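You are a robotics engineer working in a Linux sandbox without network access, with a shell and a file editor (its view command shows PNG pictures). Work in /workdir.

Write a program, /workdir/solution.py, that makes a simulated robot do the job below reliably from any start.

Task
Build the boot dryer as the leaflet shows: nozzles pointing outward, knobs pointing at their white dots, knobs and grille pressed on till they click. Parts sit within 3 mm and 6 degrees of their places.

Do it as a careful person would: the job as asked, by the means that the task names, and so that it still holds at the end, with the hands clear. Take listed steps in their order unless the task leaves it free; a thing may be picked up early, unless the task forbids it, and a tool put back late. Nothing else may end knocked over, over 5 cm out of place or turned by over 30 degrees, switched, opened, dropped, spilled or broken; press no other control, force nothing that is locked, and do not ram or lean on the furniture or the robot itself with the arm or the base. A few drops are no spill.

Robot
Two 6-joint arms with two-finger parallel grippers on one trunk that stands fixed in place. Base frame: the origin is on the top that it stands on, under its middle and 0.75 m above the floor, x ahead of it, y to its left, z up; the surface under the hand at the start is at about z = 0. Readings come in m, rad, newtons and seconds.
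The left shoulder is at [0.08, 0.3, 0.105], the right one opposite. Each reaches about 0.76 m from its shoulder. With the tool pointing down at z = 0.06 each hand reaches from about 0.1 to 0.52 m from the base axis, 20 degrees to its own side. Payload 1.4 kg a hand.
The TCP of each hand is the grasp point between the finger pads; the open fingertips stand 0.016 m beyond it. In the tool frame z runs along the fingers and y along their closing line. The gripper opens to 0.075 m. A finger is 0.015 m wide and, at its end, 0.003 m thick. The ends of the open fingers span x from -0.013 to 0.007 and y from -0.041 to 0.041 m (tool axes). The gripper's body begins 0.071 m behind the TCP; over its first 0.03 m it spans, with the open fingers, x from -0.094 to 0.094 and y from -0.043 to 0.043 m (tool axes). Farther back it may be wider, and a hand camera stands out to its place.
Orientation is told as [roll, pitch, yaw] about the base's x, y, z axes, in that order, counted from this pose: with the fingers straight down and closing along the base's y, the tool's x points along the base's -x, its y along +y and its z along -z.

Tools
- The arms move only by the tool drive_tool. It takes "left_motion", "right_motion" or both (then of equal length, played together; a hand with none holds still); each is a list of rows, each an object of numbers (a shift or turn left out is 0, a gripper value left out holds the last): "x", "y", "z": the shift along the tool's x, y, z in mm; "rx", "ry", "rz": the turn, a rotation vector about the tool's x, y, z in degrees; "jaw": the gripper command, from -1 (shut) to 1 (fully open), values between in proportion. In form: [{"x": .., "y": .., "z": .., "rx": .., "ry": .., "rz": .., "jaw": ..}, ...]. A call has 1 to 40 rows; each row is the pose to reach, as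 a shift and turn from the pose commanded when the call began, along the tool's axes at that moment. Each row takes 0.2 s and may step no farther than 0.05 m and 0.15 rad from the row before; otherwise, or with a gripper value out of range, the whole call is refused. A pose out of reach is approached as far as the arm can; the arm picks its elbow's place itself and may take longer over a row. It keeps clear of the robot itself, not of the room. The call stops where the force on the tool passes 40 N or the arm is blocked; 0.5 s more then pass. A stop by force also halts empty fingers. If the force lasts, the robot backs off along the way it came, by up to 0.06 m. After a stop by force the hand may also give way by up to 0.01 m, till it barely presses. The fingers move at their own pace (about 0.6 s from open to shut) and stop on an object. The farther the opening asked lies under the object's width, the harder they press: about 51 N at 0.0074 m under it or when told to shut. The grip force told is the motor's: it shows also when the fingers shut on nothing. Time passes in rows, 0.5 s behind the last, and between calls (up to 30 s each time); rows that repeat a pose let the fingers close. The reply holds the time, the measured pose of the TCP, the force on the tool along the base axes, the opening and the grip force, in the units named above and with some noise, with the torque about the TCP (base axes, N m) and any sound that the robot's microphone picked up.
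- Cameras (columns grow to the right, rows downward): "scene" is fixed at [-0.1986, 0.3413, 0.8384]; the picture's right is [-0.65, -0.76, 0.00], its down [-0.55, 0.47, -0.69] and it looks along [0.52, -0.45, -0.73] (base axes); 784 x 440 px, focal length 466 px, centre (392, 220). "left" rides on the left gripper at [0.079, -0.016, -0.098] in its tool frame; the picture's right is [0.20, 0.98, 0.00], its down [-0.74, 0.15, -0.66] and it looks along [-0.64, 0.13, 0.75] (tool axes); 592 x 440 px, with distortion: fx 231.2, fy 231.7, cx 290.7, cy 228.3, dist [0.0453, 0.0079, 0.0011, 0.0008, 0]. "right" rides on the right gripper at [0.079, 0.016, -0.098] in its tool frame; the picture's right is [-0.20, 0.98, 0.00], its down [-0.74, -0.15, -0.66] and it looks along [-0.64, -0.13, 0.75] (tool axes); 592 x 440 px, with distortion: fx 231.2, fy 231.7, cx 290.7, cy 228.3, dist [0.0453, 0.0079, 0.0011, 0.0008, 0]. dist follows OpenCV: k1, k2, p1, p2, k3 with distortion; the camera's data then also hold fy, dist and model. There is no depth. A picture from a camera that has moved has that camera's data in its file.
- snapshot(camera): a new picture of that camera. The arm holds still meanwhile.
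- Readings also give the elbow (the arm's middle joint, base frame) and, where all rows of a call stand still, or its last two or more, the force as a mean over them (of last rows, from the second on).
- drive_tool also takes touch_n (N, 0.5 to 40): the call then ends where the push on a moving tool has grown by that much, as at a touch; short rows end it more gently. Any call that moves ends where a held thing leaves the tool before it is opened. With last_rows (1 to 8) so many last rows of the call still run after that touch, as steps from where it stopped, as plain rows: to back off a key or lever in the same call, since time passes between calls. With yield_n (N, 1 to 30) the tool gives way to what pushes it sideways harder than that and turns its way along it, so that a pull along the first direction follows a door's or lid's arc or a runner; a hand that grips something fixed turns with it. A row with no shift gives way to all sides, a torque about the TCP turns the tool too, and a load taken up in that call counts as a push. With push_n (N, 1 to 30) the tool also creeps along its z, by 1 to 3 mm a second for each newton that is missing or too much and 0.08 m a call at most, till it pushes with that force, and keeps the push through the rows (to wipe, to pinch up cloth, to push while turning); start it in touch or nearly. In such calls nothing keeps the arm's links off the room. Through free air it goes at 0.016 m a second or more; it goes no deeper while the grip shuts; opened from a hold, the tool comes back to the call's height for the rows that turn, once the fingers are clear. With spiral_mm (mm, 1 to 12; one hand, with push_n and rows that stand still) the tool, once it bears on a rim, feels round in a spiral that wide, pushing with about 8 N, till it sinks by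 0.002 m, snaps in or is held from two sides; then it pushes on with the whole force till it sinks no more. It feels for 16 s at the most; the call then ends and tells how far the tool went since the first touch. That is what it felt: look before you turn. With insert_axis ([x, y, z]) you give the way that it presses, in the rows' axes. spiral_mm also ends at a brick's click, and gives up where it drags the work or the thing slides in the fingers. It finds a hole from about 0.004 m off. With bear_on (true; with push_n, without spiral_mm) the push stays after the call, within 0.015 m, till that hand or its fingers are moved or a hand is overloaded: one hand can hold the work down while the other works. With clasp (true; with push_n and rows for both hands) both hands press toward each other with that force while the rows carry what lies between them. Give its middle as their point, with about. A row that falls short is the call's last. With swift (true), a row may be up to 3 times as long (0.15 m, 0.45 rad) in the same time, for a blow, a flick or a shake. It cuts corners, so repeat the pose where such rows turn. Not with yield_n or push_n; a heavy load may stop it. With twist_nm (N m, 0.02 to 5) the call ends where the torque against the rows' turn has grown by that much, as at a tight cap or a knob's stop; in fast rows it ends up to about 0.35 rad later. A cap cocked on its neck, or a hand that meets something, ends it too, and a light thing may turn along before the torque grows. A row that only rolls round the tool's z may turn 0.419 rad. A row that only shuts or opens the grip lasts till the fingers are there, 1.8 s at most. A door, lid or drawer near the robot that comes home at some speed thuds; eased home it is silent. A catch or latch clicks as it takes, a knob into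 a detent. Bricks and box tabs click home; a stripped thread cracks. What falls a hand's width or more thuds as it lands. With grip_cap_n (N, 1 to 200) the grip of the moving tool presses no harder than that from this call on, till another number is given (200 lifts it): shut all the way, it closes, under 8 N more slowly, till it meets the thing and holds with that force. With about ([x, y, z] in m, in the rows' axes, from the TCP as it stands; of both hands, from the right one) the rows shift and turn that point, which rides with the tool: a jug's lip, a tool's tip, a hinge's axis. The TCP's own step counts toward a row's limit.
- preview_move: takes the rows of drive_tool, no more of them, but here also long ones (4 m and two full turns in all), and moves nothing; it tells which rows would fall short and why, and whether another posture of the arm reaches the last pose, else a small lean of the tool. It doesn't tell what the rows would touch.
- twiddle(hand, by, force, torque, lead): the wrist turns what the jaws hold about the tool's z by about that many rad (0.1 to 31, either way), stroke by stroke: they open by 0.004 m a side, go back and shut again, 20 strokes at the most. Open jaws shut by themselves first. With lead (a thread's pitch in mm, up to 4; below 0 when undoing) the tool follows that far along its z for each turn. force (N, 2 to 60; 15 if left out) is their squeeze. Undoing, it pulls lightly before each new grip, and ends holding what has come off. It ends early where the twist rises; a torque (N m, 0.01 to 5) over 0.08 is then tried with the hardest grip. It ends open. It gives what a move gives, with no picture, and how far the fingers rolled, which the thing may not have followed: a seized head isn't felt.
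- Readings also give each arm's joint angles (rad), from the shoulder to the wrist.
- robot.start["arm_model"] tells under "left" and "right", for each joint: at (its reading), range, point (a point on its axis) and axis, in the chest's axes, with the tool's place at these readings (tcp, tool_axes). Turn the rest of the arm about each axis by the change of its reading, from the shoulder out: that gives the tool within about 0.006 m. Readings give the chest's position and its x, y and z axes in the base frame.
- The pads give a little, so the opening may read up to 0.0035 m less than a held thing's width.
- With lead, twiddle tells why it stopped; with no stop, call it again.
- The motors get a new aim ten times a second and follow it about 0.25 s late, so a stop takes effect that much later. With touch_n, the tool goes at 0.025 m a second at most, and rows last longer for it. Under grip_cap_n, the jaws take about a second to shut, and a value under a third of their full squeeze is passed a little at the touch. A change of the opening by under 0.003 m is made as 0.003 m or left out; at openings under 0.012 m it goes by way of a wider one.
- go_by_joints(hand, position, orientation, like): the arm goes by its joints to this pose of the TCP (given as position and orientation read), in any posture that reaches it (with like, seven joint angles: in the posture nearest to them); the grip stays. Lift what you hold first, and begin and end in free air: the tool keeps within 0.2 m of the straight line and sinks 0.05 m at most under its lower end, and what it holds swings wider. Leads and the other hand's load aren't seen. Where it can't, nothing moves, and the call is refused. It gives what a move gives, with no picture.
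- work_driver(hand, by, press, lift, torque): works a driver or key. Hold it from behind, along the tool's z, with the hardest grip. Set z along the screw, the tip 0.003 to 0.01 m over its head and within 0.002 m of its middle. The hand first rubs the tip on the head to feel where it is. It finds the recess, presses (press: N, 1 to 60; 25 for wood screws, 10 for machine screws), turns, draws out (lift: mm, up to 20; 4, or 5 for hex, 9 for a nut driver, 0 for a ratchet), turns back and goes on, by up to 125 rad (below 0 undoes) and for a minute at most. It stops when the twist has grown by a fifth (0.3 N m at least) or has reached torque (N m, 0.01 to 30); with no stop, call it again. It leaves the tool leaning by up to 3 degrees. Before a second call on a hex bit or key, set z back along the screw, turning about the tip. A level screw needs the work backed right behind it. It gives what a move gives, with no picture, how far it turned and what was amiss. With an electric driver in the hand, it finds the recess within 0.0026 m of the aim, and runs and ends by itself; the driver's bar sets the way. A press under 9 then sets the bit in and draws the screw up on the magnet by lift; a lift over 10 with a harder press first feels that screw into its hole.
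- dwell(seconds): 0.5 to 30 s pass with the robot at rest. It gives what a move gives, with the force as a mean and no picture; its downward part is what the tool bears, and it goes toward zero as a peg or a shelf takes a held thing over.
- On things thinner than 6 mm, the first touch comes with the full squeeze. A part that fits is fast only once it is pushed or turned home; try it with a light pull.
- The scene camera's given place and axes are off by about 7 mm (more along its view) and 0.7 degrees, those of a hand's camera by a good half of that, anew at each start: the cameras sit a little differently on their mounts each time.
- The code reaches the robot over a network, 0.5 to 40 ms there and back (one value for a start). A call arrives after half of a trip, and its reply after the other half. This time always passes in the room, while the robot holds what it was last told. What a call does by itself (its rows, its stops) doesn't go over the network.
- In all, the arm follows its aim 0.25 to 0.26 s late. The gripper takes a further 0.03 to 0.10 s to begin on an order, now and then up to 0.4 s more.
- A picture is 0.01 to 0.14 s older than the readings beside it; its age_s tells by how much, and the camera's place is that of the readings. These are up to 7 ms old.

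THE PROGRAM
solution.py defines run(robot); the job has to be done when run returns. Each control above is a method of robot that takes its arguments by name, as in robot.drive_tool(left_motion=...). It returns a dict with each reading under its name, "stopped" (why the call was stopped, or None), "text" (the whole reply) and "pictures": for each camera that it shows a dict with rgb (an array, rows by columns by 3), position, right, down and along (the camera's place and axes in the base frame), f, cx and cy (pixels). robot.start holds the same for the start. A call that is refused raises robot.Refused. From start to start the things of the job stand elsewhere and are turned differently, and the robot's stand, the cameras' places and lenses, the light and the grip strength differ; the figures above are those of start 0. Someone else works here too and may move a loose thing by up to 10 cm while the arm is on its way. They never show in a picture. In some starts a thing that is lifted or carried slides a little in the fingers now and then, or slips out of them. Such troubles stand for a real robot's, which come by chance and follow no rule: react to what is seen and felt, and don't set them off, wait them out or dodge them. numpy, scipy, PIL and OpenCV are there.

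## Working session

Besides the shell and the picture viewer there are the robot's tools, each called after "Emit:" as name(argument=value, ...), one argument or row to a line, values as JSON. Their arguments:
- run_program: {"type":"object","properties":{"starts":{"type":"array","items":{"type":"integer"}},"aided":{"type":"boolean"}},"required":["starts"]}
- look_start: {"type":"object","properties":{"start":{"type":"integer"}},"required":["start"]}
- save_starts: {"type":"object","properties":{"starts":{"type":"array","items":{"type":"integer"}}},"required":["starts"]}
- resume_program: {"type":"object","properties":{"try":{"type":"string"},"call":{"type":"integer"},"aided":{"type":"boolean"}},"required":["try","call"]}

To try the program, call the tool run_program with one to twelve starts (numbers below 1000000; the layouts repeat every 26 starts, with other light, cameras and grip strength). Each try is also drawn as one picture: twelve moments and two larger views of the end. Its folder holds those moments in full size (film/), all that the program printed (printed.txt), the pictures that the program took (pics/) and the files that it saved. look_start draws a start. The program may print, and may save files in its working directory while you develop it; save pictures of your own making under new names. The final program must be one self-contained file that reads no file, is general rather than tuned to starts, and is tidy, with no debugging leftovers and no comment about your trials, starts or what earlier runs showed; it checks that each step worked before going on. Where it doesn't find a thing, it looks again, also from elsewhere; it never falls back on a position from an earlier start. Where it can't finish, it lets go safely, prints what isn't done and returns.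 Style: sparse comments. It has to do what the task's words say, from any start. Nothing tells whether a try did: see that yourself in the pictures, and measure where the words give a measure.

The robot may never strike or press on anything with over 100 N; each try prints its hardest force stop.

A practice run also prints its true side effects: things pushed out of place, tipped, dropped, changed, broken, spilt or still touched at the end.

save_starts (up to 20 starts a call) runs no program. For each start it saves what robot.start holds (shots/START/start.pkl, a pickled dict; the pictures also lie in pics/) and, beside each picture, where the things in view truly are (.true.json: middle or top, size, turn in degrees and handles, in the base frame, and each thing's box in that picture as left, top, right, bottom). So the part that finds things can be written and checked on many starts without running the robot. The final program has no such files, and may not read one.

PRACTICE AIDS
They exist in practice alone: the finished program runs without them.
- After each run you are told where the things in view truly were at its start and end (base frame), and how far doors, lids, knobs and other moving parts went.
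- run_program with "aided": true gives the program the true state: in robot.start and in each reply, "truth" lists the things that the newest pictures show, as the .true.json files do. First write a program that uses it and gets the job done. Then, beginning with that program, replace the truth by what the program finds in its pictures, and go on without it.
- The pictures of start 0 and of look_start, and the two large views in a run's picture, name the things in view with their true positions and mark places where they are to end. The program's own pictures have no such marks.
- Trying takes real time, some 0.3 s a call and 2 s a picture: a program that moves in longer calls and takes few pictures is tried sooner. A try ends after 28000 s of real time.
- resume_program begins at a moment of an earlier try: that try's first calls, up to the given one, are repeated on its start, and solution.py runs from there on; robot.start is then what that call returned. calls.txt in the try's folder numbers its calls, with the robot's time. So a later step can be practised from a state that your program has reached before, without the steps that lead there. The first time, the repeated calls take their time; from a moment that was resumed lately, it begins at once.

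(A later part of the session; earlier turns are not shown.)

```bash
cd /workdir && cat src/00_head.py src/10_shapes.py
```

```text
"""Builds the boot dryer from its loose parts.

The hand cameras calibrate the arms on the dryer's base. Each part is then found, gripped, measured
in the fingers, lined up over its place, pushed home and checked by fitting its shape to the pictures.
Lengths are in metres, angles in radians, poses are 4 x 4 matrices in the robot's base frame.
"""
import itertools
from dataclasses import dataclass, field

import cv2
import numpy as np
from scipy.spatial import ConvexHull
from scipy.spatial.transform import Rotation

MM = 0.001
DEG = np.pi / 180
X, Y, Z = np.eye(3)


class Failed(Exception):
    pass


# ---------------------------------------------------------------- geometry

def norm(v):
    return np.linalg.norm(v, axis=-1)


def unit(v):
    return v / np.maximum(norm(v), 1e-12)[..., None]


def wrap(angle, period=2 * np.pi):
    return (angle + period / 2) % period - period / 2


def shift(p):
    p = np.asarray(p, float)
    T = np.tile(np.eye(4), p.shape[:-1] + (1, 1))
    T[..., :3, 3] = p
    return T


def turn(axis, angle):
    angle = np.asarray(angle, float)
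    T = np.tile(np.eye(4), angle.shape + (1, 1))
    i, j = (axis + 1) % 3, (axis + 2) % 3
    T[..., i, i] = T[..., j, j] = np.cos(angle)
    T[..., j, i] = np.sin(angle)
    T[..., i, j] = -np.sin(angle)
    return T


def standing(x, y, yaw=0.0, z=0.0):
    return shift([x, y, z]) @ turn(2, yaw)


def inv(T):
    out = np.zeros_like(T)
    out[..., :3, :3] = np.swapaxes(T[..., :3, :3], -1, -2)
    out[..., :3, 3] = -np.einsum('...ji,...j->...i', T[..., :3, :3], T[..., :3, 3])
    out[..., 3, 3] = 1
    return out


def apply(T, points):
    return points @ np.swapaxes(T[..., :3, :3], -1, -2) + T[..., None, :3, 3]


def from_twist(x):
    T = shift(x[:3])
    T[:3, :3] = Rotation.from_rotvec(x[3:]).as_matrix()
    return T


def to_twist(T):
    return np.r_[T[:3, 3], Rotation.from_matrix(T[:3, :3]).as_rotvec()]


def adjoint(T):
    R = T[:3, :3]
    return np.block([[R, np.cross(T[:3, 3], R.T).T], [np.zeros((3, 3)), R]])


def heading(T):
    return np.arctan2(T[..., 1, 0], T[..., 0, 0])


def lean(T):
    return np.arccos(np.clip(T[..., 2, 2], -1, 1))


def circle(n):
    a = (np.arange(n) + 0.5) * 2 * np.pi / n
    return np.c_[np.cos(a), np.sin(a), np.zeros(n)]


def between(a, b, n):
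    return np.linspace(a, b, 2 * n + 1)[1::2]


# ---------------------------------------------------------------- arm kinematics

DOWN = np.diag([-1.0, 1, -1, 1])
SHOULDER = {'left': shift([0.06, 0.3, 0.105]), 'right': shift([0.06, -0.3, 0.105])}
JOINT_AXES = (2, 1, 1, 1, 0, 2)
LINKS = shift([[0, 0, 0], [0.02, 0, 0], [0, 0, 0.264], [-0.06, 0, 0.245], [0, 0, 0.074], [0, 0, 0]])
FLANGE = shift([0.044, 0, 0.1663])
Q_MIN = np.array([-2.55, -1.53, 0.04, -1.535, -1.535, -2.055])
Q_MAX = np.array([2.55, 2.05, 3.05, 1.535, 1.535, 2.055])
MOUNT = {
    hand: from_twist(np.r_[0.0786, 0.0162 * side, -0.0975, Rotation.from_matrix(
        [[-0.2029 * side, -0.7384, -0.6431], [0.9792, -0.1531 * side, -0.1332 * side],
         [0, -0.6567, 0.7542]]).as_rotvec()])
    for hand, side in (('left', -1), ('right', 1))}


def chain(root, q):
    """Frames of the six joints and of the tool, for one posture or many."""
    frames, T = [], root
    for k, axis in enumerate(JOINT_AXES):
        T = T @ LINKS[k] @ turn(axis, q[..., k])
        frames.append(T)
    return frames + [T @ FLANGE]


def solve_joints(root, tool):
    """The elbow-up posture for a tool pose; NaN where it is out of reach."""
    wrist = inv(root) @ tool @ inv(FLANGE)
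    x, y, z = np.moveaxis(wrist[..., :3, 3], -1, 0)
    swing = np.arctan2(y, x)
    M = turn(2, -swing) @ wrist
    tip = np.arcsin(np.clip(-M[..., 1, 2], -1, 1))
    pitch = (np.arctan2(M[..., 0, 2], M[..., 2, 2]) + 0.5) % (2 * np.pi) - 0.5
    roll = heading(inv(turn(1, pitch) @ turn(0, tip)) @ M)
    r = np.hypot(x, y) - 0.02 - 0.074 * np.sin(pitch)
    h = z - 0.074 * np.cos(pitch)
    a, b = 0.264, np.hypot(0.06, 0.245)
    c = (r * r + h * h - a * a - b * b) / (2 * a * b)
    bend = np.arccos(np.where(np.abs(c) < 1, c, np.nan))
    lift = np.arctan2(r, h) - np.arctan2(b * np.sin(bend), a + b * np.cos(bend))
    elbow = bend + np.arctan2(0.06, 0.245)
    return np.stack([swing, lift, elbow, pitch - lift - elbow, tip, roll], -1)


def joint_room(q):
    """Least distance from a joint limit or from a stretched elbow."""
    room = np.minimum(np.minimum(q - Q_MIN, Q_MAX - q).min(-1), (q[..., 2] - 0.5) / 3)
    return np.nan_to_num(room, nan=-1.0)


def pointing(position, yaw, tilt):
    """A tool pose whose fingers lean by tilt from straight down toward the heading yaw."""
    return shift(position) @ turn(2, yaw) @ turn(1, -np.asarray(tilt)) @ DOWN


# ---------------------------------------------------------------- shapes

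class Shape:
    """A thing's visible edges, its curved outlines and the convex solids that hide what is behind them.

    Built in millimetres. A line's sign is +1 where its outer side is the brighter one, -1 where it is
    the darker one and 0 where either may be; it shows only from the side that `face` points to.
    """

    def __init__(self):
        self.lines, self.sweeps, self.solids = [], [], []

    def line(self, points, tangent, outward, sign=0, face=(0, 0, 0)):
        def each(v):
            return np.broadcast_to(np.asarray(v, float), points.shape)
        self.lines.append((points * MM, unit(each(tangent)), each(outward), np.full(len(points), sign), each(face)))

    def segment(self, a, b, outward, n, sign=0, face=(0, 0, 0)):
        self.line(between(a, b, n), np.subtract(b, a), outward, sign, face)

    def ring(self, r, z, n, sign=0, side=0, at=(0, 0)):
        """A circle on a top face (side 0), or only its near (+1) or far (-1) half."""
        u = circle(n)
        self.line(u * r + [*at, z], np.cross(Z, u), u, sign, side * u if side else Z)

    def sweep(self, centres, axes, radii, slopes):
        self.sweeps.append((centres * MM, axes, radii * MM, slopes))

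    def solid(self, corners):
        corners = np.asarray(corners, float) * MM
        self.solids.append((corners, np.unique(ConvexHull(corners).equations.round(7), axis=0)))

    def rod(self, r, z0, z1, n, at=(0, 0), r1=None):
        r1 = r1 or r
        self.sweep(between([*at, z0], [*at, z1], n), np.tile(Z, (n, 1)), between(r, r1, n),
                   np.full(n, (r1 - r) / (z1 - z0)))
        self.solid(np.r_[circle(16) * r + [*at, z0], circle(16) * r1 + [*at, z1]])

    def can(self, r, top, height, n, m, r1=None):
        self.rod(r, 0, height, n, r1=r1)
        self.ring(top, height, m, side=-1)
        self.ring(r, 0, m, side=1)

    def box(self, hx, hy, z0, z1, n):
        for k in (1, -1):
            for z, low in ((z1, 0), (z0, 1)):
                out = 1 - 2 * low
                self.segment((-0.85 * hx, k * hy, z), (0.85 * hx, k * hy, z), (0, k, out), n, 0, (0, k * low, 0))
                self.segment((k * hx, -0.7 * hy, z), (k * hx, 0.7 * hy, z), (k, 0, out), 3, 0, (k * low, 0, 0))
            for j in (1, -1):
                self.segment((k * hx, j * hy, z0 + 2), (k * hx, j * hy, z1 - 2), (k, j, 0), int(z1 - z0) // 4)
        self.solid(list(itertools.product((hx, -hx), (hy, -hy), (z0, z1))))

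    def finish(self):
        self.lines = [np.concatenate(column) for column in zip(*self.lines)]
        self.sweeps = [np.concatenate(column) for column in zip(*self.sweeps)]
        self.corners = np.concatenate([corners for corners, _ in self.solids])
        self.middle = (self.corners.min(0) + self.corners.max(0)) / 2
        return self

    def edges(self, eye):
        """Edge points as seen from eye, their normals across the line of sight, signs and visibility."""
        points, tangent, outward, sign, face = self.lines
        ray = unit(points - eye)
        normal = np.cross(ray, tangent)
        shown = ((face * ray).sum(1) <= 0) & (norm(normal) > 0.12)
        normal = unit(normal) * np.where((normal * outward).sum(1) < 0, -1, 1)[:, None]
        if self.sweeps:
            centres, axes, radii, slopes = self.sweeps
            along = ((eye - centres) * axes).sum(1)
            across = eye - centres - along[:, None] * axes
            c = ((radii + slopes * along) / np.maximum(norm(across), 1e-6)).clip(-1, 1)[:, None]
            for k in (1, -1):
                u = c * unit(across) + k * np.sqrt(1 - c * c) * np.cross(axes, unit(across))
                points = np.r_[points, centres + radii[:, None] * u]
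                normal = np.r_[normal, unit(u - slopes[:, None] * axes)]
                shown = np.r_[shown, np.abs(c[:, 0]) < 0.97]
                sign = np.r_[sign, 0 * radii]
        return points, normal, sign, shown

    def hides(self, eye, points, grow=-0.7 * MM):
        hidden = np.zeros(len(points), bool)
        for _, planes in self.solids:
            rate = (points - eye) @ planes[:, :3].T
            t = -(planes[:, :3] @ eye + planes[:, 3] - grow) / np.where(np.abs(rate) < 1e-12, 1e-12, rate)
            hidden |= np.where(rate < 0, t, 0).max(1) < np.where(rate < 0, 1, t).min(1).clip(None, 1)
        return hidden


DECK, SPIGOT_TOP = 49.8, 84
SPIGOTS = [(68.2, 85.2), (68.2, -85.2), (-68, 85.2), (-68, -85.2)]
WELL_X, SLOT_X, HEAT_X, TIMER_X = 30, 97, -37.7, -91.9


def dryer_shape():
    s = Shape()
    hx, hy, corner = 120, 135, 22.3
    for z, inset, side in ((DECK - 0.4, 0.4, -1), (DECK - 1.4, 0.2, 1), (4.1, 0, 1)):
        for k, u in enumerate(np.split(circle(24), 4)):
            centre = [(hx - corner) * (1, -1, -1, 1)[k], (hy - corner) * (1, 1, -1, -1)[k], z]
            s.line(u * (corner - inset) + centre, np.cross(Z, u), u, 0, side * u)
        for k in (1, -1):
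            x, y = k * (hx - inset), k * (hy - inset)
            s.segment((x, corner - hy, z), (x, hy - corner, z), k * X, 30, 0, side * k * X)
            s.segment((corner - hx, y, z), (hx - corner, y, z), k * Y, 26, 0, side * k * Y)
    rim = circle(16) * corner + np.sign(circle(16)) * [hx - corner, hy - corner, 0]
    s.solid(np.r_[rim + 4.1 * Z, rim + (DECK - 0.4) * Z])
    for x, y in SPIGOTS:
        s.rod(15.35, DECK, SPIGOT_TOP - 1.5, 8, (x, y))
        s.ring(15.35, DECK, 24, side=1, at=(x, y))
        s.ring(11.66, SPIGOT_TOP, 24, 1, at=(x, y))
        for a, b in itertools.product((X, -X), (Y, -Y)):
            for out, run in ((a, b), (b, a)):
                start = np.array([x, y, SPIGOT_TOP]) + 1.43 * out
                s.segment(start + 3 * run, start + 10 * run, out, 2, -1, Z)
    s.ring(23.62, 56.15, 48, 1, at=(WELL_X, 0))
    s.ring(27.15, DECK, 40, side=1, at=(WELL_X, 0))
    for k in (1, -1):
        s.segment((SLOT_X + k * 7.05, -18, DECK), (SLOT_X + k * 7.05, 18, DECK), k * X, 10, 1, Z)
        s.segment((SLOT_X - 5, k * 20.6, DECK), (SLOT_X + 5, k * 20.6, DECK), k * Y, 4, 1, Z)
    for x in (HEAT_X, TIMER_X):
        s.ring(3.04, DECK, 16, -1, at=(x, 23))
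        s.ring(2.6, 57, 8, -1, at=(x, 0))
    return s.finish()


def tube_shape(shoulder, height, spigot=15.5, rim=18.4, top=14.2, vent=11.4):
    s = Shape()
    s.can(19, rim, shoulder, int(shoulder // 4.5), 40)
    s.ring(rim, shoulder, 40, side=1)
    s.rod(spigot, shoulder, height - 1.5, 5)
    s.ring(top, height, 32, side=-1)
    s.ring(vent, height, 24, 1)
    return s.finish()


def cup_shape(wall=12.5, top=30, inner=27.7, hub=20.3, hole=15.8):
    s = Shape()
    s.can(30, top, wall, 4, 56)
    s.ring(inner, wall, 48, 1)
    s.ring(hub, 14, 40, -1)
    s.ring(hole, 14, 40, 1)
    s.solid(np.r_[circle(16) * hub, circle(16) * hub + 14 * Z])
    return s.finish()


def grille_shape(r=29.8, top=29.2, first=24.2, pitch=5.55, width=2.5):
    s = Shape()
    s.can(r, top, 22, 6, 56)
    for k in range(3):
        s.ring(first - k * pitch, 22, 24, 1)
        s.ring(first - k * pitch - width, 22, 24, -1)
    return s.finish()


def filter_shape(r=23.3, top=23.5, disc=12.5, green=20.6, hx=15.7, hy=3.0):
    s = Shape()
    s.can(r, top, disc, 3, 48)
    s.ring(green, disc, 40, 1)
    s.box(hx, hy, disc, 28, 8)
    return s.finish()


def cedar_shape(hx=20, hy=7, height=45):
    s = Shape()
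    s.box(hx, hy, 0, height, 12)
    return s.finish()


def knob_shape(r=17, r1=16, top=14.9, height=18, start=1.5, end=15.3, half=1.8):
    s = Shape()
    s.can(r, top, height, 6, 32, r1)
    for k in (1, -1):
        s.segment((start + 1, k * half, height), (end - 1, k * half, height), k * Y, 8, -1, Z)
    s.segment((start, -0.5, height), (start, 0.5, height), -X, 1, -1, Z)
    return s.finish()


def nozzle_shape(collar, x1, z1, x2, z2, r0, r1, r2):
    s = Shape()
    s.rod(19, 0, collar, 6)
    s.ring(19, 0, 40, side=1)
    a, b, c = np.array([[0, 0, collar], [x1, 0, z1], [x2, 0, z2]])
    taper = np.polyfit([0, 0.5, 1], [r0, r1, r2], 2)

    def stations(t):
        k = t[:, None]
        speed = 2 * (1 - k) * (b - a) + 2 * k * (c - b)
        return ((1 - k) ** 2 * a + 2 * k * (1 - k) * b + k * k * c, unit(speed), np.polyval(taper, t),
                np.polyval(np.polyder(taper), t) / norm(speed))

    s.sweep(*stations(between(0, 1, 18)))
    centres, axes, radii, _ = stations(np.linspace(0, 1, 5))
    spokes = [circle(16) @ [np.cross(Y, axis), Y, axis] for axis in axes]
    rings = [centre + r * u for centre, r, u in zip(centres, radii, spokes)]
    for lower, upper in zip(rings, rings[1:]):
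        s.solid(np.r_[lower, upper])
    s.line(rings[-1], np.cross(axes[-1], spokes[-1]), spokes[-1] + axes[-1])
    return s.finish()


def finger_shape(side):
    """One finger in the tool frame with the jaws shut; side is the sign of its y."""
    s = Shape()
    tip = [(6, 0, 16), (2, 0, 16), (6, 3, 16), (2, 3, 16)]
    knee = [(6, 0, 3), (-10, 0, 6), (6, 5, 3), (-10, 5, 6)]
    root = [(10, 3, -60), (-68, 3, -48), (10, 24, -58), (-68, 24, -48)]
    plate = [(10, 3, -70), (-68, 3, -70), (10, 24, -70), (-68, 24, -70)]
    for lower, upper in ((tip, knee), (knee, root), (root, plate)):
        s.solid(np.array(lower + upper) * [1, side, 1])
    s.segment((6, 0, 0), (6, 0, 1), X, 1)
    return s.finish()


DRYER = dryer_shape()
FINGERS = {side: finger_shape(side) for side in (1, -1)}
```

```bash
cd /workdir && cat src/20_vision.py src/30_calibration.py src/40_arm.py
```

```text
# ---------------------------------------------------------------- pictures

class View:
    """A picture with its lens. `pose` is the camera's calibrated pose, `free` marks usable pixels."""

    def __init__(self, camera, picture):
        self.camera = camera
        self.rgb = picture['rgb']
        self.image = cv2.GaussianBlur(self.rgb.astype(np.float32), (0, 0), 0.7)
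        self.focal = np.array([picture['f'], picture.get('fy', picture['f'])])
        self.centre = np.array([picture['cx'], picture['cy']]) - 0.5
        self.dist = np.array(picture.get('dist', np.zeros(5)), float)
        self.read = shift(picture['position'])
        axes = np.array([picture['right'], picture['down'], picture['along']]).T
        self.read[:3, :3] = Rotation.from_matrix(axes).as_matrix()
        self.pose = self.read
        self.free = np.ones(self.rgb.shape[:2], np.uint8)

    def pixels(self, points):
        depth = np.maximum(points[..., 2], 1e-3)
        x, y = (points[..., 0] / depth).clip(-3, 3), (points[..., 1] / depth).clip(-3, 3)
        k1, k2, p1, p2, k3 = self.dist
        r2 = x * x + y * y
        k = 1 + r2 * (k1 + r2 * (k2 + r2 * k3))
        return np.stack([x * k + 2 * p1 * x * y + p2 * (r2 + 2 * x * x),
                         y * k + p1 * (r2 + 2 * y * y) + 2 * p2 * x * y], -1) * self.focal + self.centre

    def project(self, points):
        return self.pixels(apply(inv(self.pose), points))

    def usable(self, uv):
        h, w = self.free.shape
        u, v = np.moveaxis(np.rint(uv).astype(int), -1, 0)
        return (u > 2) & (u < w - 3) & (v > 3) & (v < h - 3) & (self.free[v.clip(0, h - 1), u.clip(0, w - 1)] > 0)

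    def on_screen(self, points, normals):
        """Pixels of edge points, their normals in the picture, and pixels per metre along these."""
        uv = self.pixels(points)
        tangent = unit(self.pixels(points + 1e-4 * np.cross(normals, unit(points))) - uv)
        across = np.c_[tangent[:, 1], -tangent[:, 0]]
        scale = ((self.pixels(points + 1e-4 * normals) - uv) * across).sum(1) / 1e-4
        return uv, across * np.sign(scale)[:, None], np.abs(scale)

    def paint(self, canvas, shape, T, value):
        """Fills the outline of a shape at pose T in the camera's frame."""
        for corners, _ in shape.solids:
            points = apply(T, corners)
            if points[:, 2].min() > 0.005:
                hull = cv2.convexHull(np.rint(self.pixels(points) * 8).astype(np.int32))
                cv2.fillConvexPoly(canvas, hull, value, shift=3)


def sample(image, uv):
    uv = uv.astype(np.float32)
    return cv2.remap(image, uv[..., 0], uv[..., 1], cv2.INTER_LINEAR, borderMode=cv2.BORDER_REPLICATE)


def find_steps(view, uv, across, sign, reach):
    """Offset and strength of the likeliest colour step along each short line."""
    if not len(uv):
        return np.zeros(0), np.zeros(0)
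    k = np.arange(-reach - 1.5, reach + 1.6, 0.5)
    line = uv[:, None] + k[:, None] * across[:, None]
    beside = np.c_[-across[:, 1], across[:, 0]][:, None]
    profile = sum(sample(view.image, line + j * beside) for j in (-1, 0, 1)) / 3
    step, k = profile[:, 4:] - profile[:, :-4], k[2:-2]
    size = np.where(sign[:, None] == 0, np.sqrt((step ** 2).mean(2)), np.maximum(step.mean(2) * sign[:, None], 0))
    mid = size[:, 1:-1]
    score = ((mid >= size[:, :-2]) & (mid > size[:, 2:])) * mid / (mid + 12) * np.exp(-0.5 * (k[1:-1] / reach) ** 2)
    best = score.argmax(1) + 1
    a, b, c = (size[np.arange(len(best)), best + j] for j in (-1, 0, 1))
    return k[best] + 0.25 * (a - c) / np.minimum(a - 2 * b + c, -1e-6), np.where(score.max(1) > 0, b, 0)


def visible_edges(view, shape, T, blockers=()):
    eye = inv(T)[:3, 3]
    points, normals, sign, shown = shape.edges(eye)
    seen = apply(T, points)
    keep = np.flatnonzero(shown & (seen[:, 2] > 0.03) & view.usable(view.pixels(seen)))
    keep = keep[~shape.hides(eye, points[keep])]
    for other, pose in blockers:
        back = inv(pose)
        keep = keep[~other.hides(back[:3, 3], apply(back, seen[keep]), 1 * MM)]
    return seen[keep], normals[keep] @ T[:3, :3].T, sign[keep], keep


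class Edges:
    """A shape's edges at pose T in the camera's frame, matched to the picture within reach pixels.

    A small twist x of the shape in the camera's frame should make `rows @ x` equal `offset`.
    """

    def __init__(self, view, shape, T, reach, blockers=()):
        points, normals, sign, self.index = visible_edges(view, shape, T, blockers)
        self.uv, across, scale = view.on_screen(points, normals)
        self.offset, strength = find_steps(view, self.uv, across, sign, reach)
        self.weight = (strength > 3) * strength ** 2 / (strength ** 2 + 100)
        self.rows = np.c_[normals, np.cross(points, normals)] * scale[:, None]
        self.hits = (self.weight * np.exp(-0.5 * (self.offset / 0.8) ** 2)).sum()
        self.share = self.hits / (len(self.offset) + 5)


@dataclass
class Fit:
    pose: np.ndarray
    information: np.ndarray
    hits: float
    share: float
    count: int


def fit(shape, pose, spread, sights, reaches=(6, 4, 3, 2, 2)):
    """Refines a pose on the edges in one or more pictures.

    spread is the covariance of a twist in the shape's own frame. Each sight is a view, the transform from
    the pose's frame to its camera, and the (shape, pose in that camera) pairs that may be in the way.
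    """
    prior, total = np.linalg.inv(spread), np.zeros(6)
    for reach in reaches:
        found = [Edges(view, shape, T @ pose, reach, blockers) for view, T, blockers in sights]
        rows = np.concatenate([e.rows @ adjoint(T @ pose) for e, (_, T, _) in zip(found, sights)])
        offset = np.concatenate([e.offset for e in found])
        weight = np.concatenate([e.weight for e in found])
        x = np.zeros(6)
        for scale in reach / np.array([1.5, 2.5, 3.5, 4]):
            w = weight / (1 + ((offset - rows @ x) / scale) ** 2) ** 2 / max(scale, 1) ** 2
            information = rows.T @ (rows * w[:, None])
            x = np.linalg.solve(information + prior, rows.T @ (w * offset) - prior @ total)
        pose, total = pose @ from_twist(x), total + x
    found = [Edges(view, shape, T @ pose, 2, blockers) for view, T, blockers in sights]
    hits, count = sum(e.hits for e in found), sum(len(e.offset) for e in found)
    return Fit(pose, information, hits, hits / (count + 5), count)


def edge_maps(view):
    """How well each pixel matches an edge of each of 16 directions: signed ones first, then either sign."""
    if not hasattr(view, 'maps'):
        smooth = cv2.GaussianBlur(np.log(view.image.mean(2) + 20), (0, 0), 1.2)
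        gx, gy = cv2.Sobel(smooth, cv2.CV_32F, 1, 0) / 8, cv2.Sobel(smooth, cv2.CV_32F, 0, 1) / 8
        size = np.hypot(gx, gy) + 1e-6
        gain = size / (size + 0.02) * (view.free > 0)
        maps = []
        for a in np.arange(16) * np.pi / 8:
            match = np.maximum((gx * np.cos(a) + gy * np.sin(a)) / size, 0) ** 6 * gain
            maps.append(cv2.GaussianBlur(cv2.dilate(match.astype(np.float32), np.ones((3, 3))), (0, 0), 1.5))
        maps = np.pad((255 * np.array(maps)).astype(np.uint8), ((0, 0), (1, 1), (1, 1)))
        view.maps = np.r_[maps, np.maximum(maps, np.roll(maps, 8, 0))]
    return view.maps


def best_guesses(view, shape, T, twists, count, blockers=()):
    """Of many small twists of a shape at pose T in the camera's frame, those that fit best and differ."""
    points, normals, sign, _ = visible_edges(view, shape, T, blockers)
    if len(points) < 8:
        return twists[:1]
    some = slice(None, None, 1 + len(points) // 200)
    points, normals, sign = points[some], normals[some], sign[some]
    across = view.on_screen(points, normals)[1]
    layer = np.rint(np.arctan2(across[:, 1], across[:, 0]) * 8 / np.pi + 8 * (sign < 0)).astype(int) % 16
    moves = shift(twists[:, :3])
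    moves[:, :3, :3] = Rotation.from_rotvec(twists[:, 3:]).as_matrix()
    uv = view.pixels(apply(T @ moves @ inv(T), points))
    u, v = np.moveaxis(np.rint(uv).astype(int) + 1, -1, 0)
    maps = edge_maps(view)
    score = maps[layer + 16 * (sign == 0), v.clip(0, maps.shape[1] - 1), u.clip(0, maps.shape[2] - 1)].mean(1)
    chosen = []
    for _ in range(count):
        chosen.append(score.argmax())
        score[norm(uv[:, ::8] - uv[chosen[-1], ::8]).mean(1) < 5] = -1
    return twists[chosen]


def spread_of(position, tilt, yaw):
    return np.diag(np.r_[np.broadcast_to(position, 3), tilt, tilt, yaw] ** 2)


# ---------------------------------------------------------------- calibration

class Calibration:
    """The dryer's place and all that the readings get wrong, estimated from pictures of the dryer.

    The state holds the dryer's x, y and yaw, the scene camera's error and, for each arm, the error of its
    foot, its joint offsets, the error of its camera's mount, its joints' sag and their backlash.
    """

    ARM = np.r_[[0.012] * 3, [0.015] * 3, [0.04] * 6, [0.004] * 3, [0.006] * 3,
                0, 0.002, 0.003, 0.01, 0.015, 0, [0.002] * 6] + 1e-6
    START = {'scene': 3, 'left': 9, 'right': 39}
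    JITTER = spread_of(0.3 * MM, 0.0015, 0.0015)

    def __init__(self):
        self.x = np.zeros(69)
        self.cov = np.diag(np.r_[0.1, 0.1, 0.3, [0.007] * 3, [0.01] * 3, self.ARM, self.ARM] ** 2)
        self.prior = self.x.copy(), self.cov.copy()
        self.samples = []

    @property
    def dryer(self):
        return standing(*self.x[:3])

    def terms(self, hand):
        return self.x[self.START[hand]:][:30].reshape(5, 6)

    def root(self, hand):
        return SHOULDER[hand] @ from_twist(self.terms(hand)[0])

    def mount(self, hand):
        return from_twist(self.terms(hand)[2]) @ MOUNT[hand]

    @staticmethod
    def load(q):
        """Roughly the torque that the arm's weight puts on each joint."""
        upper, fore = q[..., 1], q[..., 1] + q[..., 2]
        hand = fore + q[..., 3]
        wrist = 0.8 * np.sin(hand) + 1.6 * np.sin(hand) * np.cos(q[..., 4])
        elbow = wrist + 5 * np.sin(fore - 0.24)
        none = np.zeros_like(upper)
        return np.stack([none, elbow + 8.4 * np.sin(upper), elbow, wrist, -1.6 * np.cos(hand) * np.sin(q[..., 4]),
                         none], -1)

    def frames(self, hand, q, way=0):
        _, offset, _, sag, lash = self.terms(hand)
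        return chain(self.root(hand), q + offset + sag * self.load(q) + lash * way)

    def tool(self, hand, q, way=0):
        return self.frames(hand, q, way)[-1]

    def joints(self, hand, tool):
        """The readings at which the tool truly has this pose."""
        _, offset, _, sag, _ = self.terms(hand)
        q = solve_joints(self.root(hand), tool) - offset
        return q - sag * self.load(q)

    def camera(self, view):
        """The camera's pose, and the twists of the world in it per unit of each state."""
        J = np.zeros((6, len(self.x)))
        k = self.START[view.camera]
        if view.camera == 'scene':
            J[:, k:k + 6] = -np.eye(6)
            return view.read @ from_twist(self.x[k:k + 6]), J
        frames = self.frames(view.camera, view.q, view.way)
        pose = frames[-1] @ self.mount(view.camera)
        back = inv(pose)
        axes = np.array([adjoint(back @ T)[:, 3 + axis] for T, axis in zip(frames, JOINT_AXES)]).T
        J[:, k:k + 30] = -np.hstack([adjoint(back @ self.root(view.camera)), axes, adjoint(back @ frames[-1]),
                                     axes * self.load(view.q), axes * view.way])
        return pose, J

    def expect(self, view, pose, on_dryer=False):
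        """A thing's pose in the camera, the derivative of its twist by the state, and the arm's jitter."""
        camera, J = self.camera(view)
        T = inv(camera) @ pose
        J = adjoint(inv(T)) @ J
        if on_dryer:
            J[:, :3] = adjoint(inv(pose) @ shift(self.dryer[:3, 3]))[:, [0, 1, 5]]
        A = adjoint(inv(T) @ shift(0.12 * Z))
        return T, J, A @ self.JITTER @ A.T

    def add(self, view, measured, information):
        """Takes in the dryer's pose as fitted in a camera's frame."""
        self.samples.append((view, measured, information))
        mean, cov = self.prior
        for _ in range(2):
            A = np.linalg.inv(cov)
            b = A @ (mean - self.x)
            for view, measured, information in self.samples:
                T, J, jitter = self.expect(view, self.dryer, True)
                W = information @ np.linalg.inv(np.eye(6) + jitter @ information)
                A, b = A + J.T @ W @ J, b + J.T @ W @ to_twist(inv(T) @ measured)
            self.cov = np.linalg.inv(A)
            self.x = self.x + self.cov @ b

    def loosen(self, distance):
        """Allows for the dryer having slid by about this much."""
        self.cov = self.cov.copy()
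        self.cov[:3, :3] += np.diag([1, 1, 25]) * distance ** 2
        self.prior, self.samples = (self.x.copy(), self.cov.copy()), []


# ---------------------------------------------------------------- motion

OPEN = 0.075


class Arm:
    """Drives one arm along joint paths, leading each joint by its friction."""

    def __init__(self, robot, hand, calibration):
        self.robot, self.hand, self.calibration = robot, hand, calibration
        self.way = np.zeros(6)
        self.lead = np.outer([1, -1], [7, 15, 14, 17, 12, 12]) * 0.001
        self.q = None
        self.take(robot.start)
        self.aim = self.read

    def take(self, reply):
        self.reply = reply
        self.read = shift(reply[self.hand + '_position'])
        self.read[:3, :3] = Rotation.from_euler('xyz', reply[self.hand + '_orientation']).as_matrix() @ DOWN[:3, :3]
        q = solve_joints(SHOULDER[self.hand], self.read)
        if self.q is not None:
            self.way = np.clip(self.way + (q - self.q) / 0.003, -1, 1)
        self.q = q
        self.gap = reply[self.hand + '_finger_gap']
        self.force = np.array(reply[self.hand + '_wrist_force'])

    @property
    def tool(self):
        return self.calibration.tool(self.hand, self.q, self.way)

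    def joints(self, tool):
        return self.calibration.joints(self.hand, tool)

    def rows(self, poses, gap=None):
        rows = []
        for pose in poses:
            x = to_twist(inv(self.aim) @ pose) / np.repeat([MM, DEG], 3)
            rows.append(dict(zip(('x', 'y', 'z', 'rx', 'ry', 'rz'), x.tolist())))
            if gap is not None:
                rows[-1]['jaw'] = float(np.clip(2 * gap / OPEN - 1, -1, 1))
        return rows

    def drive(self, poses, gap=None, **options):
        """Plays commanded poses; returns why the arm stopped early, if it did."""
        for k in range(0, len(poses), 40):
            part = poses[k:k + 40]
            self.take(self.robot.drive_tool(**{self.hand + '_motion': self.rows(part, gap)}, **options))
            self.aim = part[-1]
            if self.reply['stopped']:
                self.aim = self.read
                return self.reply['stopped']
        return None

    def anchor(self):
        """Makes the commanded pose known again, with the hand in free air."""
        q = np.clip(self.q, Q_MIN + 0.01, Q_MAX - 0.01)
        pose = chain(SHOULDER[self.hand], q)[-1]
        angles = Rotation.from_matrix((pose @ DOWN)[:3, :3]).as_euler('xyz')
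        self.take(self.robot.go_by_joints(hand=self.hand, position=pose[:3, 3].tolist(), orientation=angles.tolist()))
        self.aim = pose

    def command(self, path, step, gap=None, rest=1, **options):
        """Runs the commanded joints through the postures of path, step metres a row."""
        path = np.clip(path, Q_MIN + 0.004, Q_MAX - 0.004)
        fine = densify(np.r_[[solve_joints(SHOULDER[self.hand], self.aim)], path], 0.01)
        tools = chain(SHOULDER[self.hand], fine)[-1]
        turns = np.arccos(np.clip((np.einsum('nij,nij->n', tools[1:, :3, :3], tools[:-1, :3, :3]) - 1) / 2, -1, 1))
        cost = np.maximum(norm(np.diff(tools[:, :3, 3], axis=0)) / step, turns / min(0.135, 6 * step))
        cost = np.r_[0, np.cumsum(cost + 1e-9)]
        ease = [0.3, 0.65] if cost[-1] > 4 else []
        steps = np.r_[ease, np.ones(max(1, int(np.ceil(cost[-1] - 2 * sum(ease))))), ease[::-1]]
        marks = np.r_[np.cumsum(steps) / steps.sum(), np.ones(rest)] * cost[-1]
        rows = np.stack([np.interp(marks, cost, column) for column in fine.T], -1)
        return self.drive(chain(SHOULDER[self.hand], rows)[-1], gap, **options)

    def follow(self, path, step=0.035, gap=None, **options):
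        """Moves the joints themselves along path."""
        path = densify(np.r_[[self.q], path], 0.02)
        moves = np.diff(path, axis=0)
        moving = np.abs(path - path[0]).max(0) > 0.0012
        way = np.clip(moves / (0.05 * np.abs(moves).max(1, keepdims=True) + 1e-9), -1, 1) * moving
        lead = self.lead.mean(0) + way * (self.lead[0] - self.lead[1]) / 2
        commands = np.r_[[path[0] + lead[0]], path[1:] + lead]
        stopped = self.command(commands, step, gap, **options)
        if not stopped and not options:
            miss = np.clip(path[-1] - self.q, -0.008, 0.008)
            self.lead += 0.4 * miss * np.array([way[-1] > 0.9, way[-1] < -0.9])
            self.lead = np.clip(self.lead, [[0], [-0.03]], [[0.03], [0]])
        return stopped

    def line_to(self, tool, step=0.012, **options):
        """Moves the tool straight to a pose."""
        path = self.joints(straight(self.tool, tool))
        if np.isnan(path).any():
            raise Failed('a pose is out of reach')
        return self.follow(path[1:], step, **options)

    def settle(self, tool, point, within, tries=6):
        """Steps till a point that rides with the tool is within a distance of where that pose puts it."""
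        for k in range(tries + 1):
            miss = apply(tool, point[None])[0] - apply(self.tool, point[None])[0]
            if k == tries or (norm(miss * [1, 1, 0.6]) < within and norm(to_twist(inv(tool) @ self.tool)[3:]) < DEG):
                return miss
            goal = self.q + self.joints(tool) - self.joints(self.tool)
            self.follow([goal], 0.012)

    def jaws(self, gap, **options):
        self.drive([self.aim] * 2, gap, **options)


def densify(path, step):
    pieces = [np.linspace(a, b, int(np.abs(b - a).max() / step) + 2)[1:] for a, b in zip(path, path[1:])]
    return np.concatenate([path[:1]] + pieces)


def straight(a, b, step=0.008):
    x = to_twist(inv(a) @ b)
    n = int(max(norm(x[:3]) / step, norm(x[3:]) / (6 * step))) + 2
    return np.array([a @ from_twist(x * k) for k in np.linspace(0, 1, n)])
```

```bash
cd /workdir && cat solution.py && cat dev/x.py dev/mont.py dev/zoom.py && ls start0 start0/pics shots/1 shots/1/* v d1 | head -150
```

```text
import sys; sys.path.insert(0,'/workdir/dev')
from x import *
def run(robot):
    x=X(robot); rng=np.random.default_rng(0)
    for h,side in (('right',-1),('left',1)):
        x.move(h,[0.38,0.3*side,0.2],ori(0,25)); x.goj(h,np.array([0.38,0.3*side,0.2]),ori(0,25))
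    for h,side in (('right',-1),('left',1)):
        for j in (1,0.5,0,-0.5,-1,1):
            x.jmove(h,[0.38,0.3*side,0.2],ori(0,25),jaw=j,hold=4); x.snap(h,'jaw')
        n=0
        while n<22:
            tilt=rng.uniform(0,35); p=np.array([rng.uniform(0.2,0.36),side*rng.uniform(-0.08,0.2),rng.uniform(0.135,0.22)])
            yaw=np.degrees(np.arctan2(-0.008-p[1],0.42-p[0]))+rng.uniform(-25,25)
            R=ori(yaw,tilt); q=ik(side,p,R)
            if q is None or np.any(q<LO+0.03) or np.any(q>HI-0.03): continue
            c=p+R@[0.079,0,-0.098]; d=np.array([0.334,-0.008,0.06])-c; d/=np.linalg.norm(d)
            if d@R@[-0.64,0,0.75]<0.88: continue
            x.jmove(h,p,R,hold=2); x.snap(h,'base'); n+=1
        x.jmove(h,[0.38,0.3*side,0.2],ori(0,25))
        parts={'right':[(0.305,-0.189,0.07),(0.38,-0.235,0.125),(0.075,-0.157,0.09),(0.333,-0.247,0.12),(0.38,-0.344,0.125),(0.314,-0.377,0.13),(0.52,-0.288,0.06)],
               'left':[(0.262,0.3,0.06),(0.244,0.196,0.06),(0.163,0.492,0.04),(0.205,0.376,0.125),(0.401,0.206,0.11),(0.444,0.342,0.125)]}[h]
        for p in parts:
            p=np.array(p); a=x.radial(h,p)
            if x.jmove(h,[p[0],p[1],0.16],ori(a,20)) is None: continue
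            for dy,t in ((0,20),(-50,5),(50,5)):
                if x.jmove(h,[p[0],p[1],max(p[2],0.13)],ori(a+dy,t+(15 if p[0]>0.43 else 0))) is None: continue
                if p[2]<0.12 and dy==0: x.jmove(h,p,ori(a+dy,t),hold=2)
                x.snap(h,'part')
                if p[2]<0.12 and dy==0: x.jmove(h,[p[0],p[1],0.14],ori(a+dy,t))
            x.jmove(h,[p[0],p[1],0.16],ori(a,20))
        x.jmove(h,[0.38,0.3*side,0.2],ori(0,25))
    x.save()
import numpy as np, os, sys, pickle, time
from scipy.spatial.transform import Rotation as Rot
from kin import *
def pose(r,h): return np.array(r[h+'_position']), Rot.from_euler('xyz',r[h+'_orientation']).as_matrix()@DOWN
def ori(yaw,tilt,roll=0): return Rz(np.radians(yaw))@Ry(-np.radians(tilt))@DOWN@Rz(np.radians(roll))
class X:
    def __init__(s,robot):
        s.robot=robot; s.cmd={h:pose(robot.start,h) for h in ('left','right')}; s.log=[]; s.last=robot.start
    def move(s,h,p,R,jaw=None,v=0.035,hold=0,**k):
        p=np.array(p,float)
        p0,R0=s.cmd[h]; d=R0.T@(np.array(p)-p0); w=Rot.from_matrix(R0.T@R).as_rotvec()
        n=min(40-hold,int(max(np.linalg.norm(d)/v,np.linalg.norm(w)/0.12))+1)
        rows=[dict(zip(('x','y','z','rx','ry','rz'),map(float,np.r_[d*1000*i/n,np.degrees(w)*i/n]))) for i in list(range(1,n+1))+[n]*hold]
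        if jaw is not None:
            for r in rows: r['jaw']=jaw
        r=s.robot.drive_tool(**{h+'_motion':rows},**k); s.cmd[h]=(np.array(p),R)
        pm,Rm=pose(r,h); s.last=r
        print('moved',h,np.round(p,4),'err',np.round((pm-p)*1000,1),np.round(np.degrees(Rot.from_matrix(Rm@R.T).as_rotvec()),2),r['stopped'],r['t'],r[h+'_wrist_force'],r[h+'_finger_gap'],r[h+'_finger_force'], r['text'].split('t: ')[0].strip())
        return r
    def snap(s,h,tag=''):
        r=s.robot.snapshot(camera=h); s.log.append((tag,h,r)); return r
    def save(s,n='log.pkl'): pickle.dump(s.log,open(n,'wb'))
    def jrows(s,h,qs,jaw=None,**k):
        side=1 if h=='left' else -1
        p0,R0=s.cmd[h]; rows=[]
        for q in qs:
            p,R=fk(side,q)
            rows.append(dict(zip(('x','y','z','rx','ry','rz'),map(float,np.r_[R0.T@(p-p0)*1000,np.degrees(Rot.from_matrix(R0.T@R).as_rotvec())]))))
            if jaw is not None: rows[-1]['jaw']=jaw
        r=s.robot.drive_tool(**{h+'_motion':rows},**k); s.cmd[h]=(p,R); s.last=r
        if r['stopped']: print('STOP',r['stopped'])
        return r
    def goj(s,h,p,R):
        r=s.robot.go_by_joints(hand=h,position=list(map(float,p)),orientation=list(map(float,Rot.from_matrix(R@DOWN).as_euler('xyz')))); s.cmd[h]=(np.array(p),R); s.last=r
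        return r
    def jmove(s,h,p,R,jaw=None,hold=1,**k):
        side=1 if h=='left' else -1
        q1=ik(side,np.array(p,float),R)
        if q1 is None or np.any(q1<LO+0.02) or np.any(q1>HI-0.02): print('unreachable',p,q1); return None
        q0=ik(side,*s.cmd[h]); n=1
        while True:
            qs=[q0+(q1-q0)*i/n for i in range(n+1)]; P=[fk(side,q) for q in qs]
            if all(np.linalg.norm(a[0]-b[0])<0.035 and Rot.from_matrix(a[1].T@b[1]).magnitude()<0.13 for a,b in zip(P,P[1:])): break
            n+=1
        qs=qs[1:]+[q1]*hold
        for i in range(0,len(qs),40): r=s.jrows(h,qs[i:i+40],jaw,**k)
        return r
    def radial(s,h,p):
        return np.degrees(np.arctan2(p[1]-(0.3 if h=='left' else -0.3),p[0]-0.06))
import sys,cv2,numpy as np,os
out=sys.argv[1]; cols=int(sys.argv[2]); sc=float(sys.argv[3]); fs=sys.argv[4:]
ims=[]
for f in fs:
    im=cv2.imread(f)
    if im.shape[1]==592: im=im[::-1,::-1].copy()
    im=cv2.resize(im,None,fx=sc,fy=sc,interpolation=cv2.INTER_CUBIC if sc>1 else cv2.INTER_AREA)
    cv2.putText(im,os.path.basename(f)[:-4],(5,15),0,0.5,(0,255,255),1); ims.append(im)
H=max(i.shape[0] for i in ims);W=max(i.shape[1] for i in ims)
ims=[np.pad(i,((0,H-i.shape[0]),(0,W-i.shape[1]),(0,0))) for i in ims]
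while len(ims)%cols: ims.append(ims[0]*0)
cv2.imwrite(out,np.vstack([np.hstack(ims[i:i+cols]) for i in range(0,len(ims),cols)]))
import sys,cv2,numpy as np
# usage: out cols scale gamma file:x,y,w,h ...   (upright coords for hand pictures)
out=sys.argv[1];cols=int(sys.argv[2]);s=float(sys.argv[3]);g=float(sys.argv[4]);ims=[]
for a in sys.argv[5:]:
    f,b=a.split(':');x,y,w,h=map(int,b.split(','));im=cv2.imread(f)
    if im.shape[1]==592: im=im[::-1,::-1]
    im=cv2.resize(im[y:y+h,x:x+w],None,fx=s,fy=s,interpolation=cv2.INTER_CUBIC)
    ims.append((255*(im/255.)**g).astype('u1'))
H=max(i.shape[0] for i in ims);W=max(i.shape[1] for i in ims)
ims=[np.pad(i,((0,H-i.shape[0]),(0,W-i.shape[1]),(0,0))) for i in ims]
while len(ims)%cols: ims.append(ims[0]*0)
cv2.imwrite(out,np.vstack([np.hstack(ims[i:i+cols]) for i in range(0,len(ims),cols)]))
shots/1/start.pkl

d1:
000_jaw_right.png
001_jaw_right.png
002_jaw_right.png
003_jaw_right.png
004_jaw_right.png
005_jaw_right.png
006_base_right.png
007_base_right.png
008_base_right.png
009_base_right.png
010_base_right.png
011_base_right.png
012_base_right.png
013_base_right.png
014_base_right.png
015_base_right.png
016_base_right.png
017_base_right.png
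018_base_right.png
019_base_right.png
020_base_right.png
021_base_right.png
022_base_right.png
023_base_right.png
024_base_right.png
025_base_right.png
026_base_right.png
027_base_right.png
028_part_right.png
029_part_right.png
030_part_right.png
031_part_right.png
032_part_right.png
033_part_right.png
034_part_right.png
035_part_right.png
036_part_right.png
037_part_right.png
038_part_right.png
039_part_right.png
040_part_right.png
041_part_right.png
042_part_right.png
043_part_right.png
044_part_right.png
045_part_right.png
046_part_right.png
047_part_right.png
048_part_right.png
049_jaw_left.png
050_jaw_left.png
051_jaw_left.png
052_jaw_left.png
053_jaw_left.png
054_jaw_left.png
055_base_left.png
056_base_left.png
057_base_left.png
058_base_left.png
059_base_left.png
060_base_left.png
061_base_left.png
062_base_left.png
063_base_left.png
064_base_left.png
065_base_left.png
066_base_left.png
067_base_left.png
068_base_left.png
069_base_left.png
070_base_left.png
071_base_left.png
072_base_left.png
073_base_left.png
074_base_left.png
075_base_left.png
076_base_left.png
077_part_left.png
078_part_left.png
079_part_left.png
080_part_left.png
081_part_left.png
082_part_left.png
083_part_left.png
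084_part_left.png
085_part_left.png
086_part_left.png
087_part_left.png
088_part_left.png
089_part_left.png
090_part_left.png
091_part_left.png
092_part_left.png
093_part_left.png
094_part_left.png
T.pkl
T2.pkl
T3.pkl
cam.pkl
masks.pkl
mount.pkl
shapes.pkl

shots/1:
pics
start.pkl

shots/1/pics:
000_left.json
000_left.png
000_left.true.json
000_right.json
000_right.png
000_right.true.json
000_scene.json
000_scene.png
000_scene.true.json

start0:
pics

start0/pics:
000_left.json
000_left.png
000_right.json
000_right.png
000_scene.json
000_scene.png

v:
a.png
all0.png
all1.png
all2.png
all3.png
all4.png
m.png
```

View /workdir/start0/pics/000_scene.png

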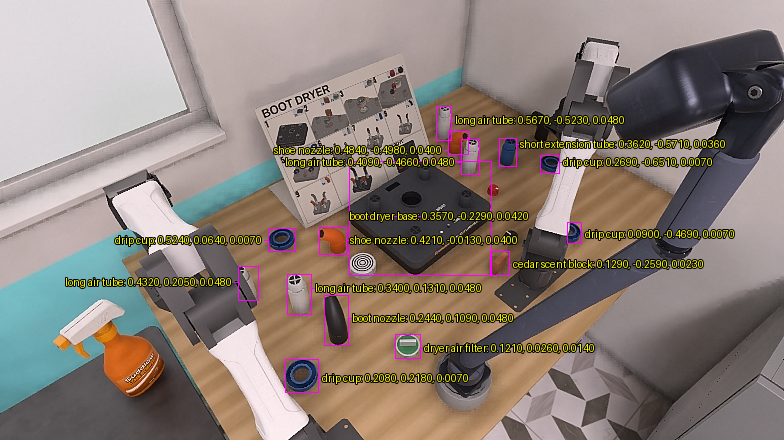

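```bash
cd /workdir && python3 dev/mont.py v/m.png 3 0.9 d1/000_jaw_right.png d1/003_jaw_right.png d1/008_base_right.png d1/028_part_right.png d1/031_part_right.png d1/037_part_right.png d1/077_part_left.png d1/083_part_left.png d1/092_part_left.png; cat shots/1/pics/000_scene.true.json | head -60
```

```text
{"time_s": 0.0, "things": [{"name": "boot dryer base", "centre": [0.334, -0.008, 0.042], "size": [0.27, 0.24, 0.084], "yaw": -90.0, "tilt": 0, "foot_top_z": [0.0, 0.084], "box": [326, 96, 465, 227]}, {"name": "cedar scent block", "centre": [0.075, -0.157, 0.023], "size": [0.04, 0.014, 0.045], "yaw": -24.0, "tilt": 0, "foot_top_z": [0.0, 0.045], "box": [500, 202, 512, 223]}, {"name": "drip cup", "centre": [0.163, 0.492, 0.007], "size": [0.06, 0.06, 0.014], "yaw": -160.0, "tilt": 0, "foot_top_z": [0.0, 0.014], "box": [240, 319, 268, 346]}, {"name": "long air tube", "centre": [0.205, 0.376, 0.048], "size": [0.038, 0.038, 0.095], "yaw": 133.0, "tilt": 0, "foot_top_z": [0.0, 0.095], "box": [275, 276, 298, 298]}, {"name": "shoe nozzle", "centre": [0.401, 0.206, 0.04], "size": [0.059, 0.038, 0.08], "yaw": -50.0, "tilt": 0, "foot_top_z": [0.0, 0.08], "box": [298, 166, 316, 198]}, {"name": "drip cup", "centre": [0.52, -0.288, 0.007], "size": [0.06, 0.06, 0.014], "yaw": 162.0, "tilt": 0, "foot_top_z": [0.0, 0.014], "box": [433, 46, 455, 68]}, {"name": "long air tube", "centre": [0.115, -0.4, 0.048], "size": [0.038, 0.038, 0.095], "yaw": 87.0, "tilt": 0, "foot_top_z": [0.0, 0.095], "box": [579, 131, 590, 151]}, {"name": "shoe nozzle", "centre": [0.333, -0.247, 0.04], "size": [0.059, 0.038, 0.08], "yaw": 6.0, "tilt": 0, "foot_top_z": [0.0, 0.08], "box": [466, 95, 484, 127]}, {"name": "drip cup", "centre": [0.026, 0.157, 0.007], "size": [0.06, 0.06, 0.014], "yaw": 143.0, "tilt":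 0, "foot_top_z": [0.0, 0.014], "box": [397, 289, 422, 315]}, {"name": "long air tube", "centre": [0.53, 0.368, 0.048], "size": [0.038, 0.038, 0.095], "yaw": -32.0, "tilt": 0, "foot_top_z": [0.0, 0.095], "box": [208, 160, 228, 187]}, {"name": "short extension tube", "centre": [0.362, 0.404, 0.036], "size": [0.038, 0.038, 0.072], "yaw": -73.0, "tilt": 0, "foot_top_z": [0.0, 0.072], "box": [232, 228, 255, 250]}, {"name": "boot nozzle", "centre": [0.444, 0.342, 0.048], "size": [0.066, 0.038, 0.095], "yaw": 144.0, "tilt": 0, "foot_top_z": [0.0, 0.095], "box": [237, 197, 245, 204]}, {"name": "drip cup", "centre": [0.404, -0.522, 0.007], "size": [0.06, 0.06, 0.014], "yaw": -23.0, "tilt": 0, "foot_top_z": [0.0, 0.014], "box": [527, 39, 542, 58]}, {"name": "long air tube", "centre": [0.458, -0.37, 0.048], "size": [0.038, 0.038, 0.095], "yaw": -91.0, "tilt": 0, "foot_top_z": [0.0, 0.095], "box": [474, 46, 490, 67]}, {"name": "short extension tube", "centre": [0.38, -0.344, 0.036], "size": [0.038, 0.038, 0.072], "yaw": 168.0, "tilt": 0, "foot_top_z": [0.0, 0.072], "box": [484, 67, 502, 93]}, {"name": "boot nozzle", "centre": [0.314, -0.377, 0.048], "size": [0.066, 0.038, 0.095], "yaw": -93.0, "tilt": 0, "foot_top_z": [0.0, 0.095], "box": [504, 73, 536, 108]}]}
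```

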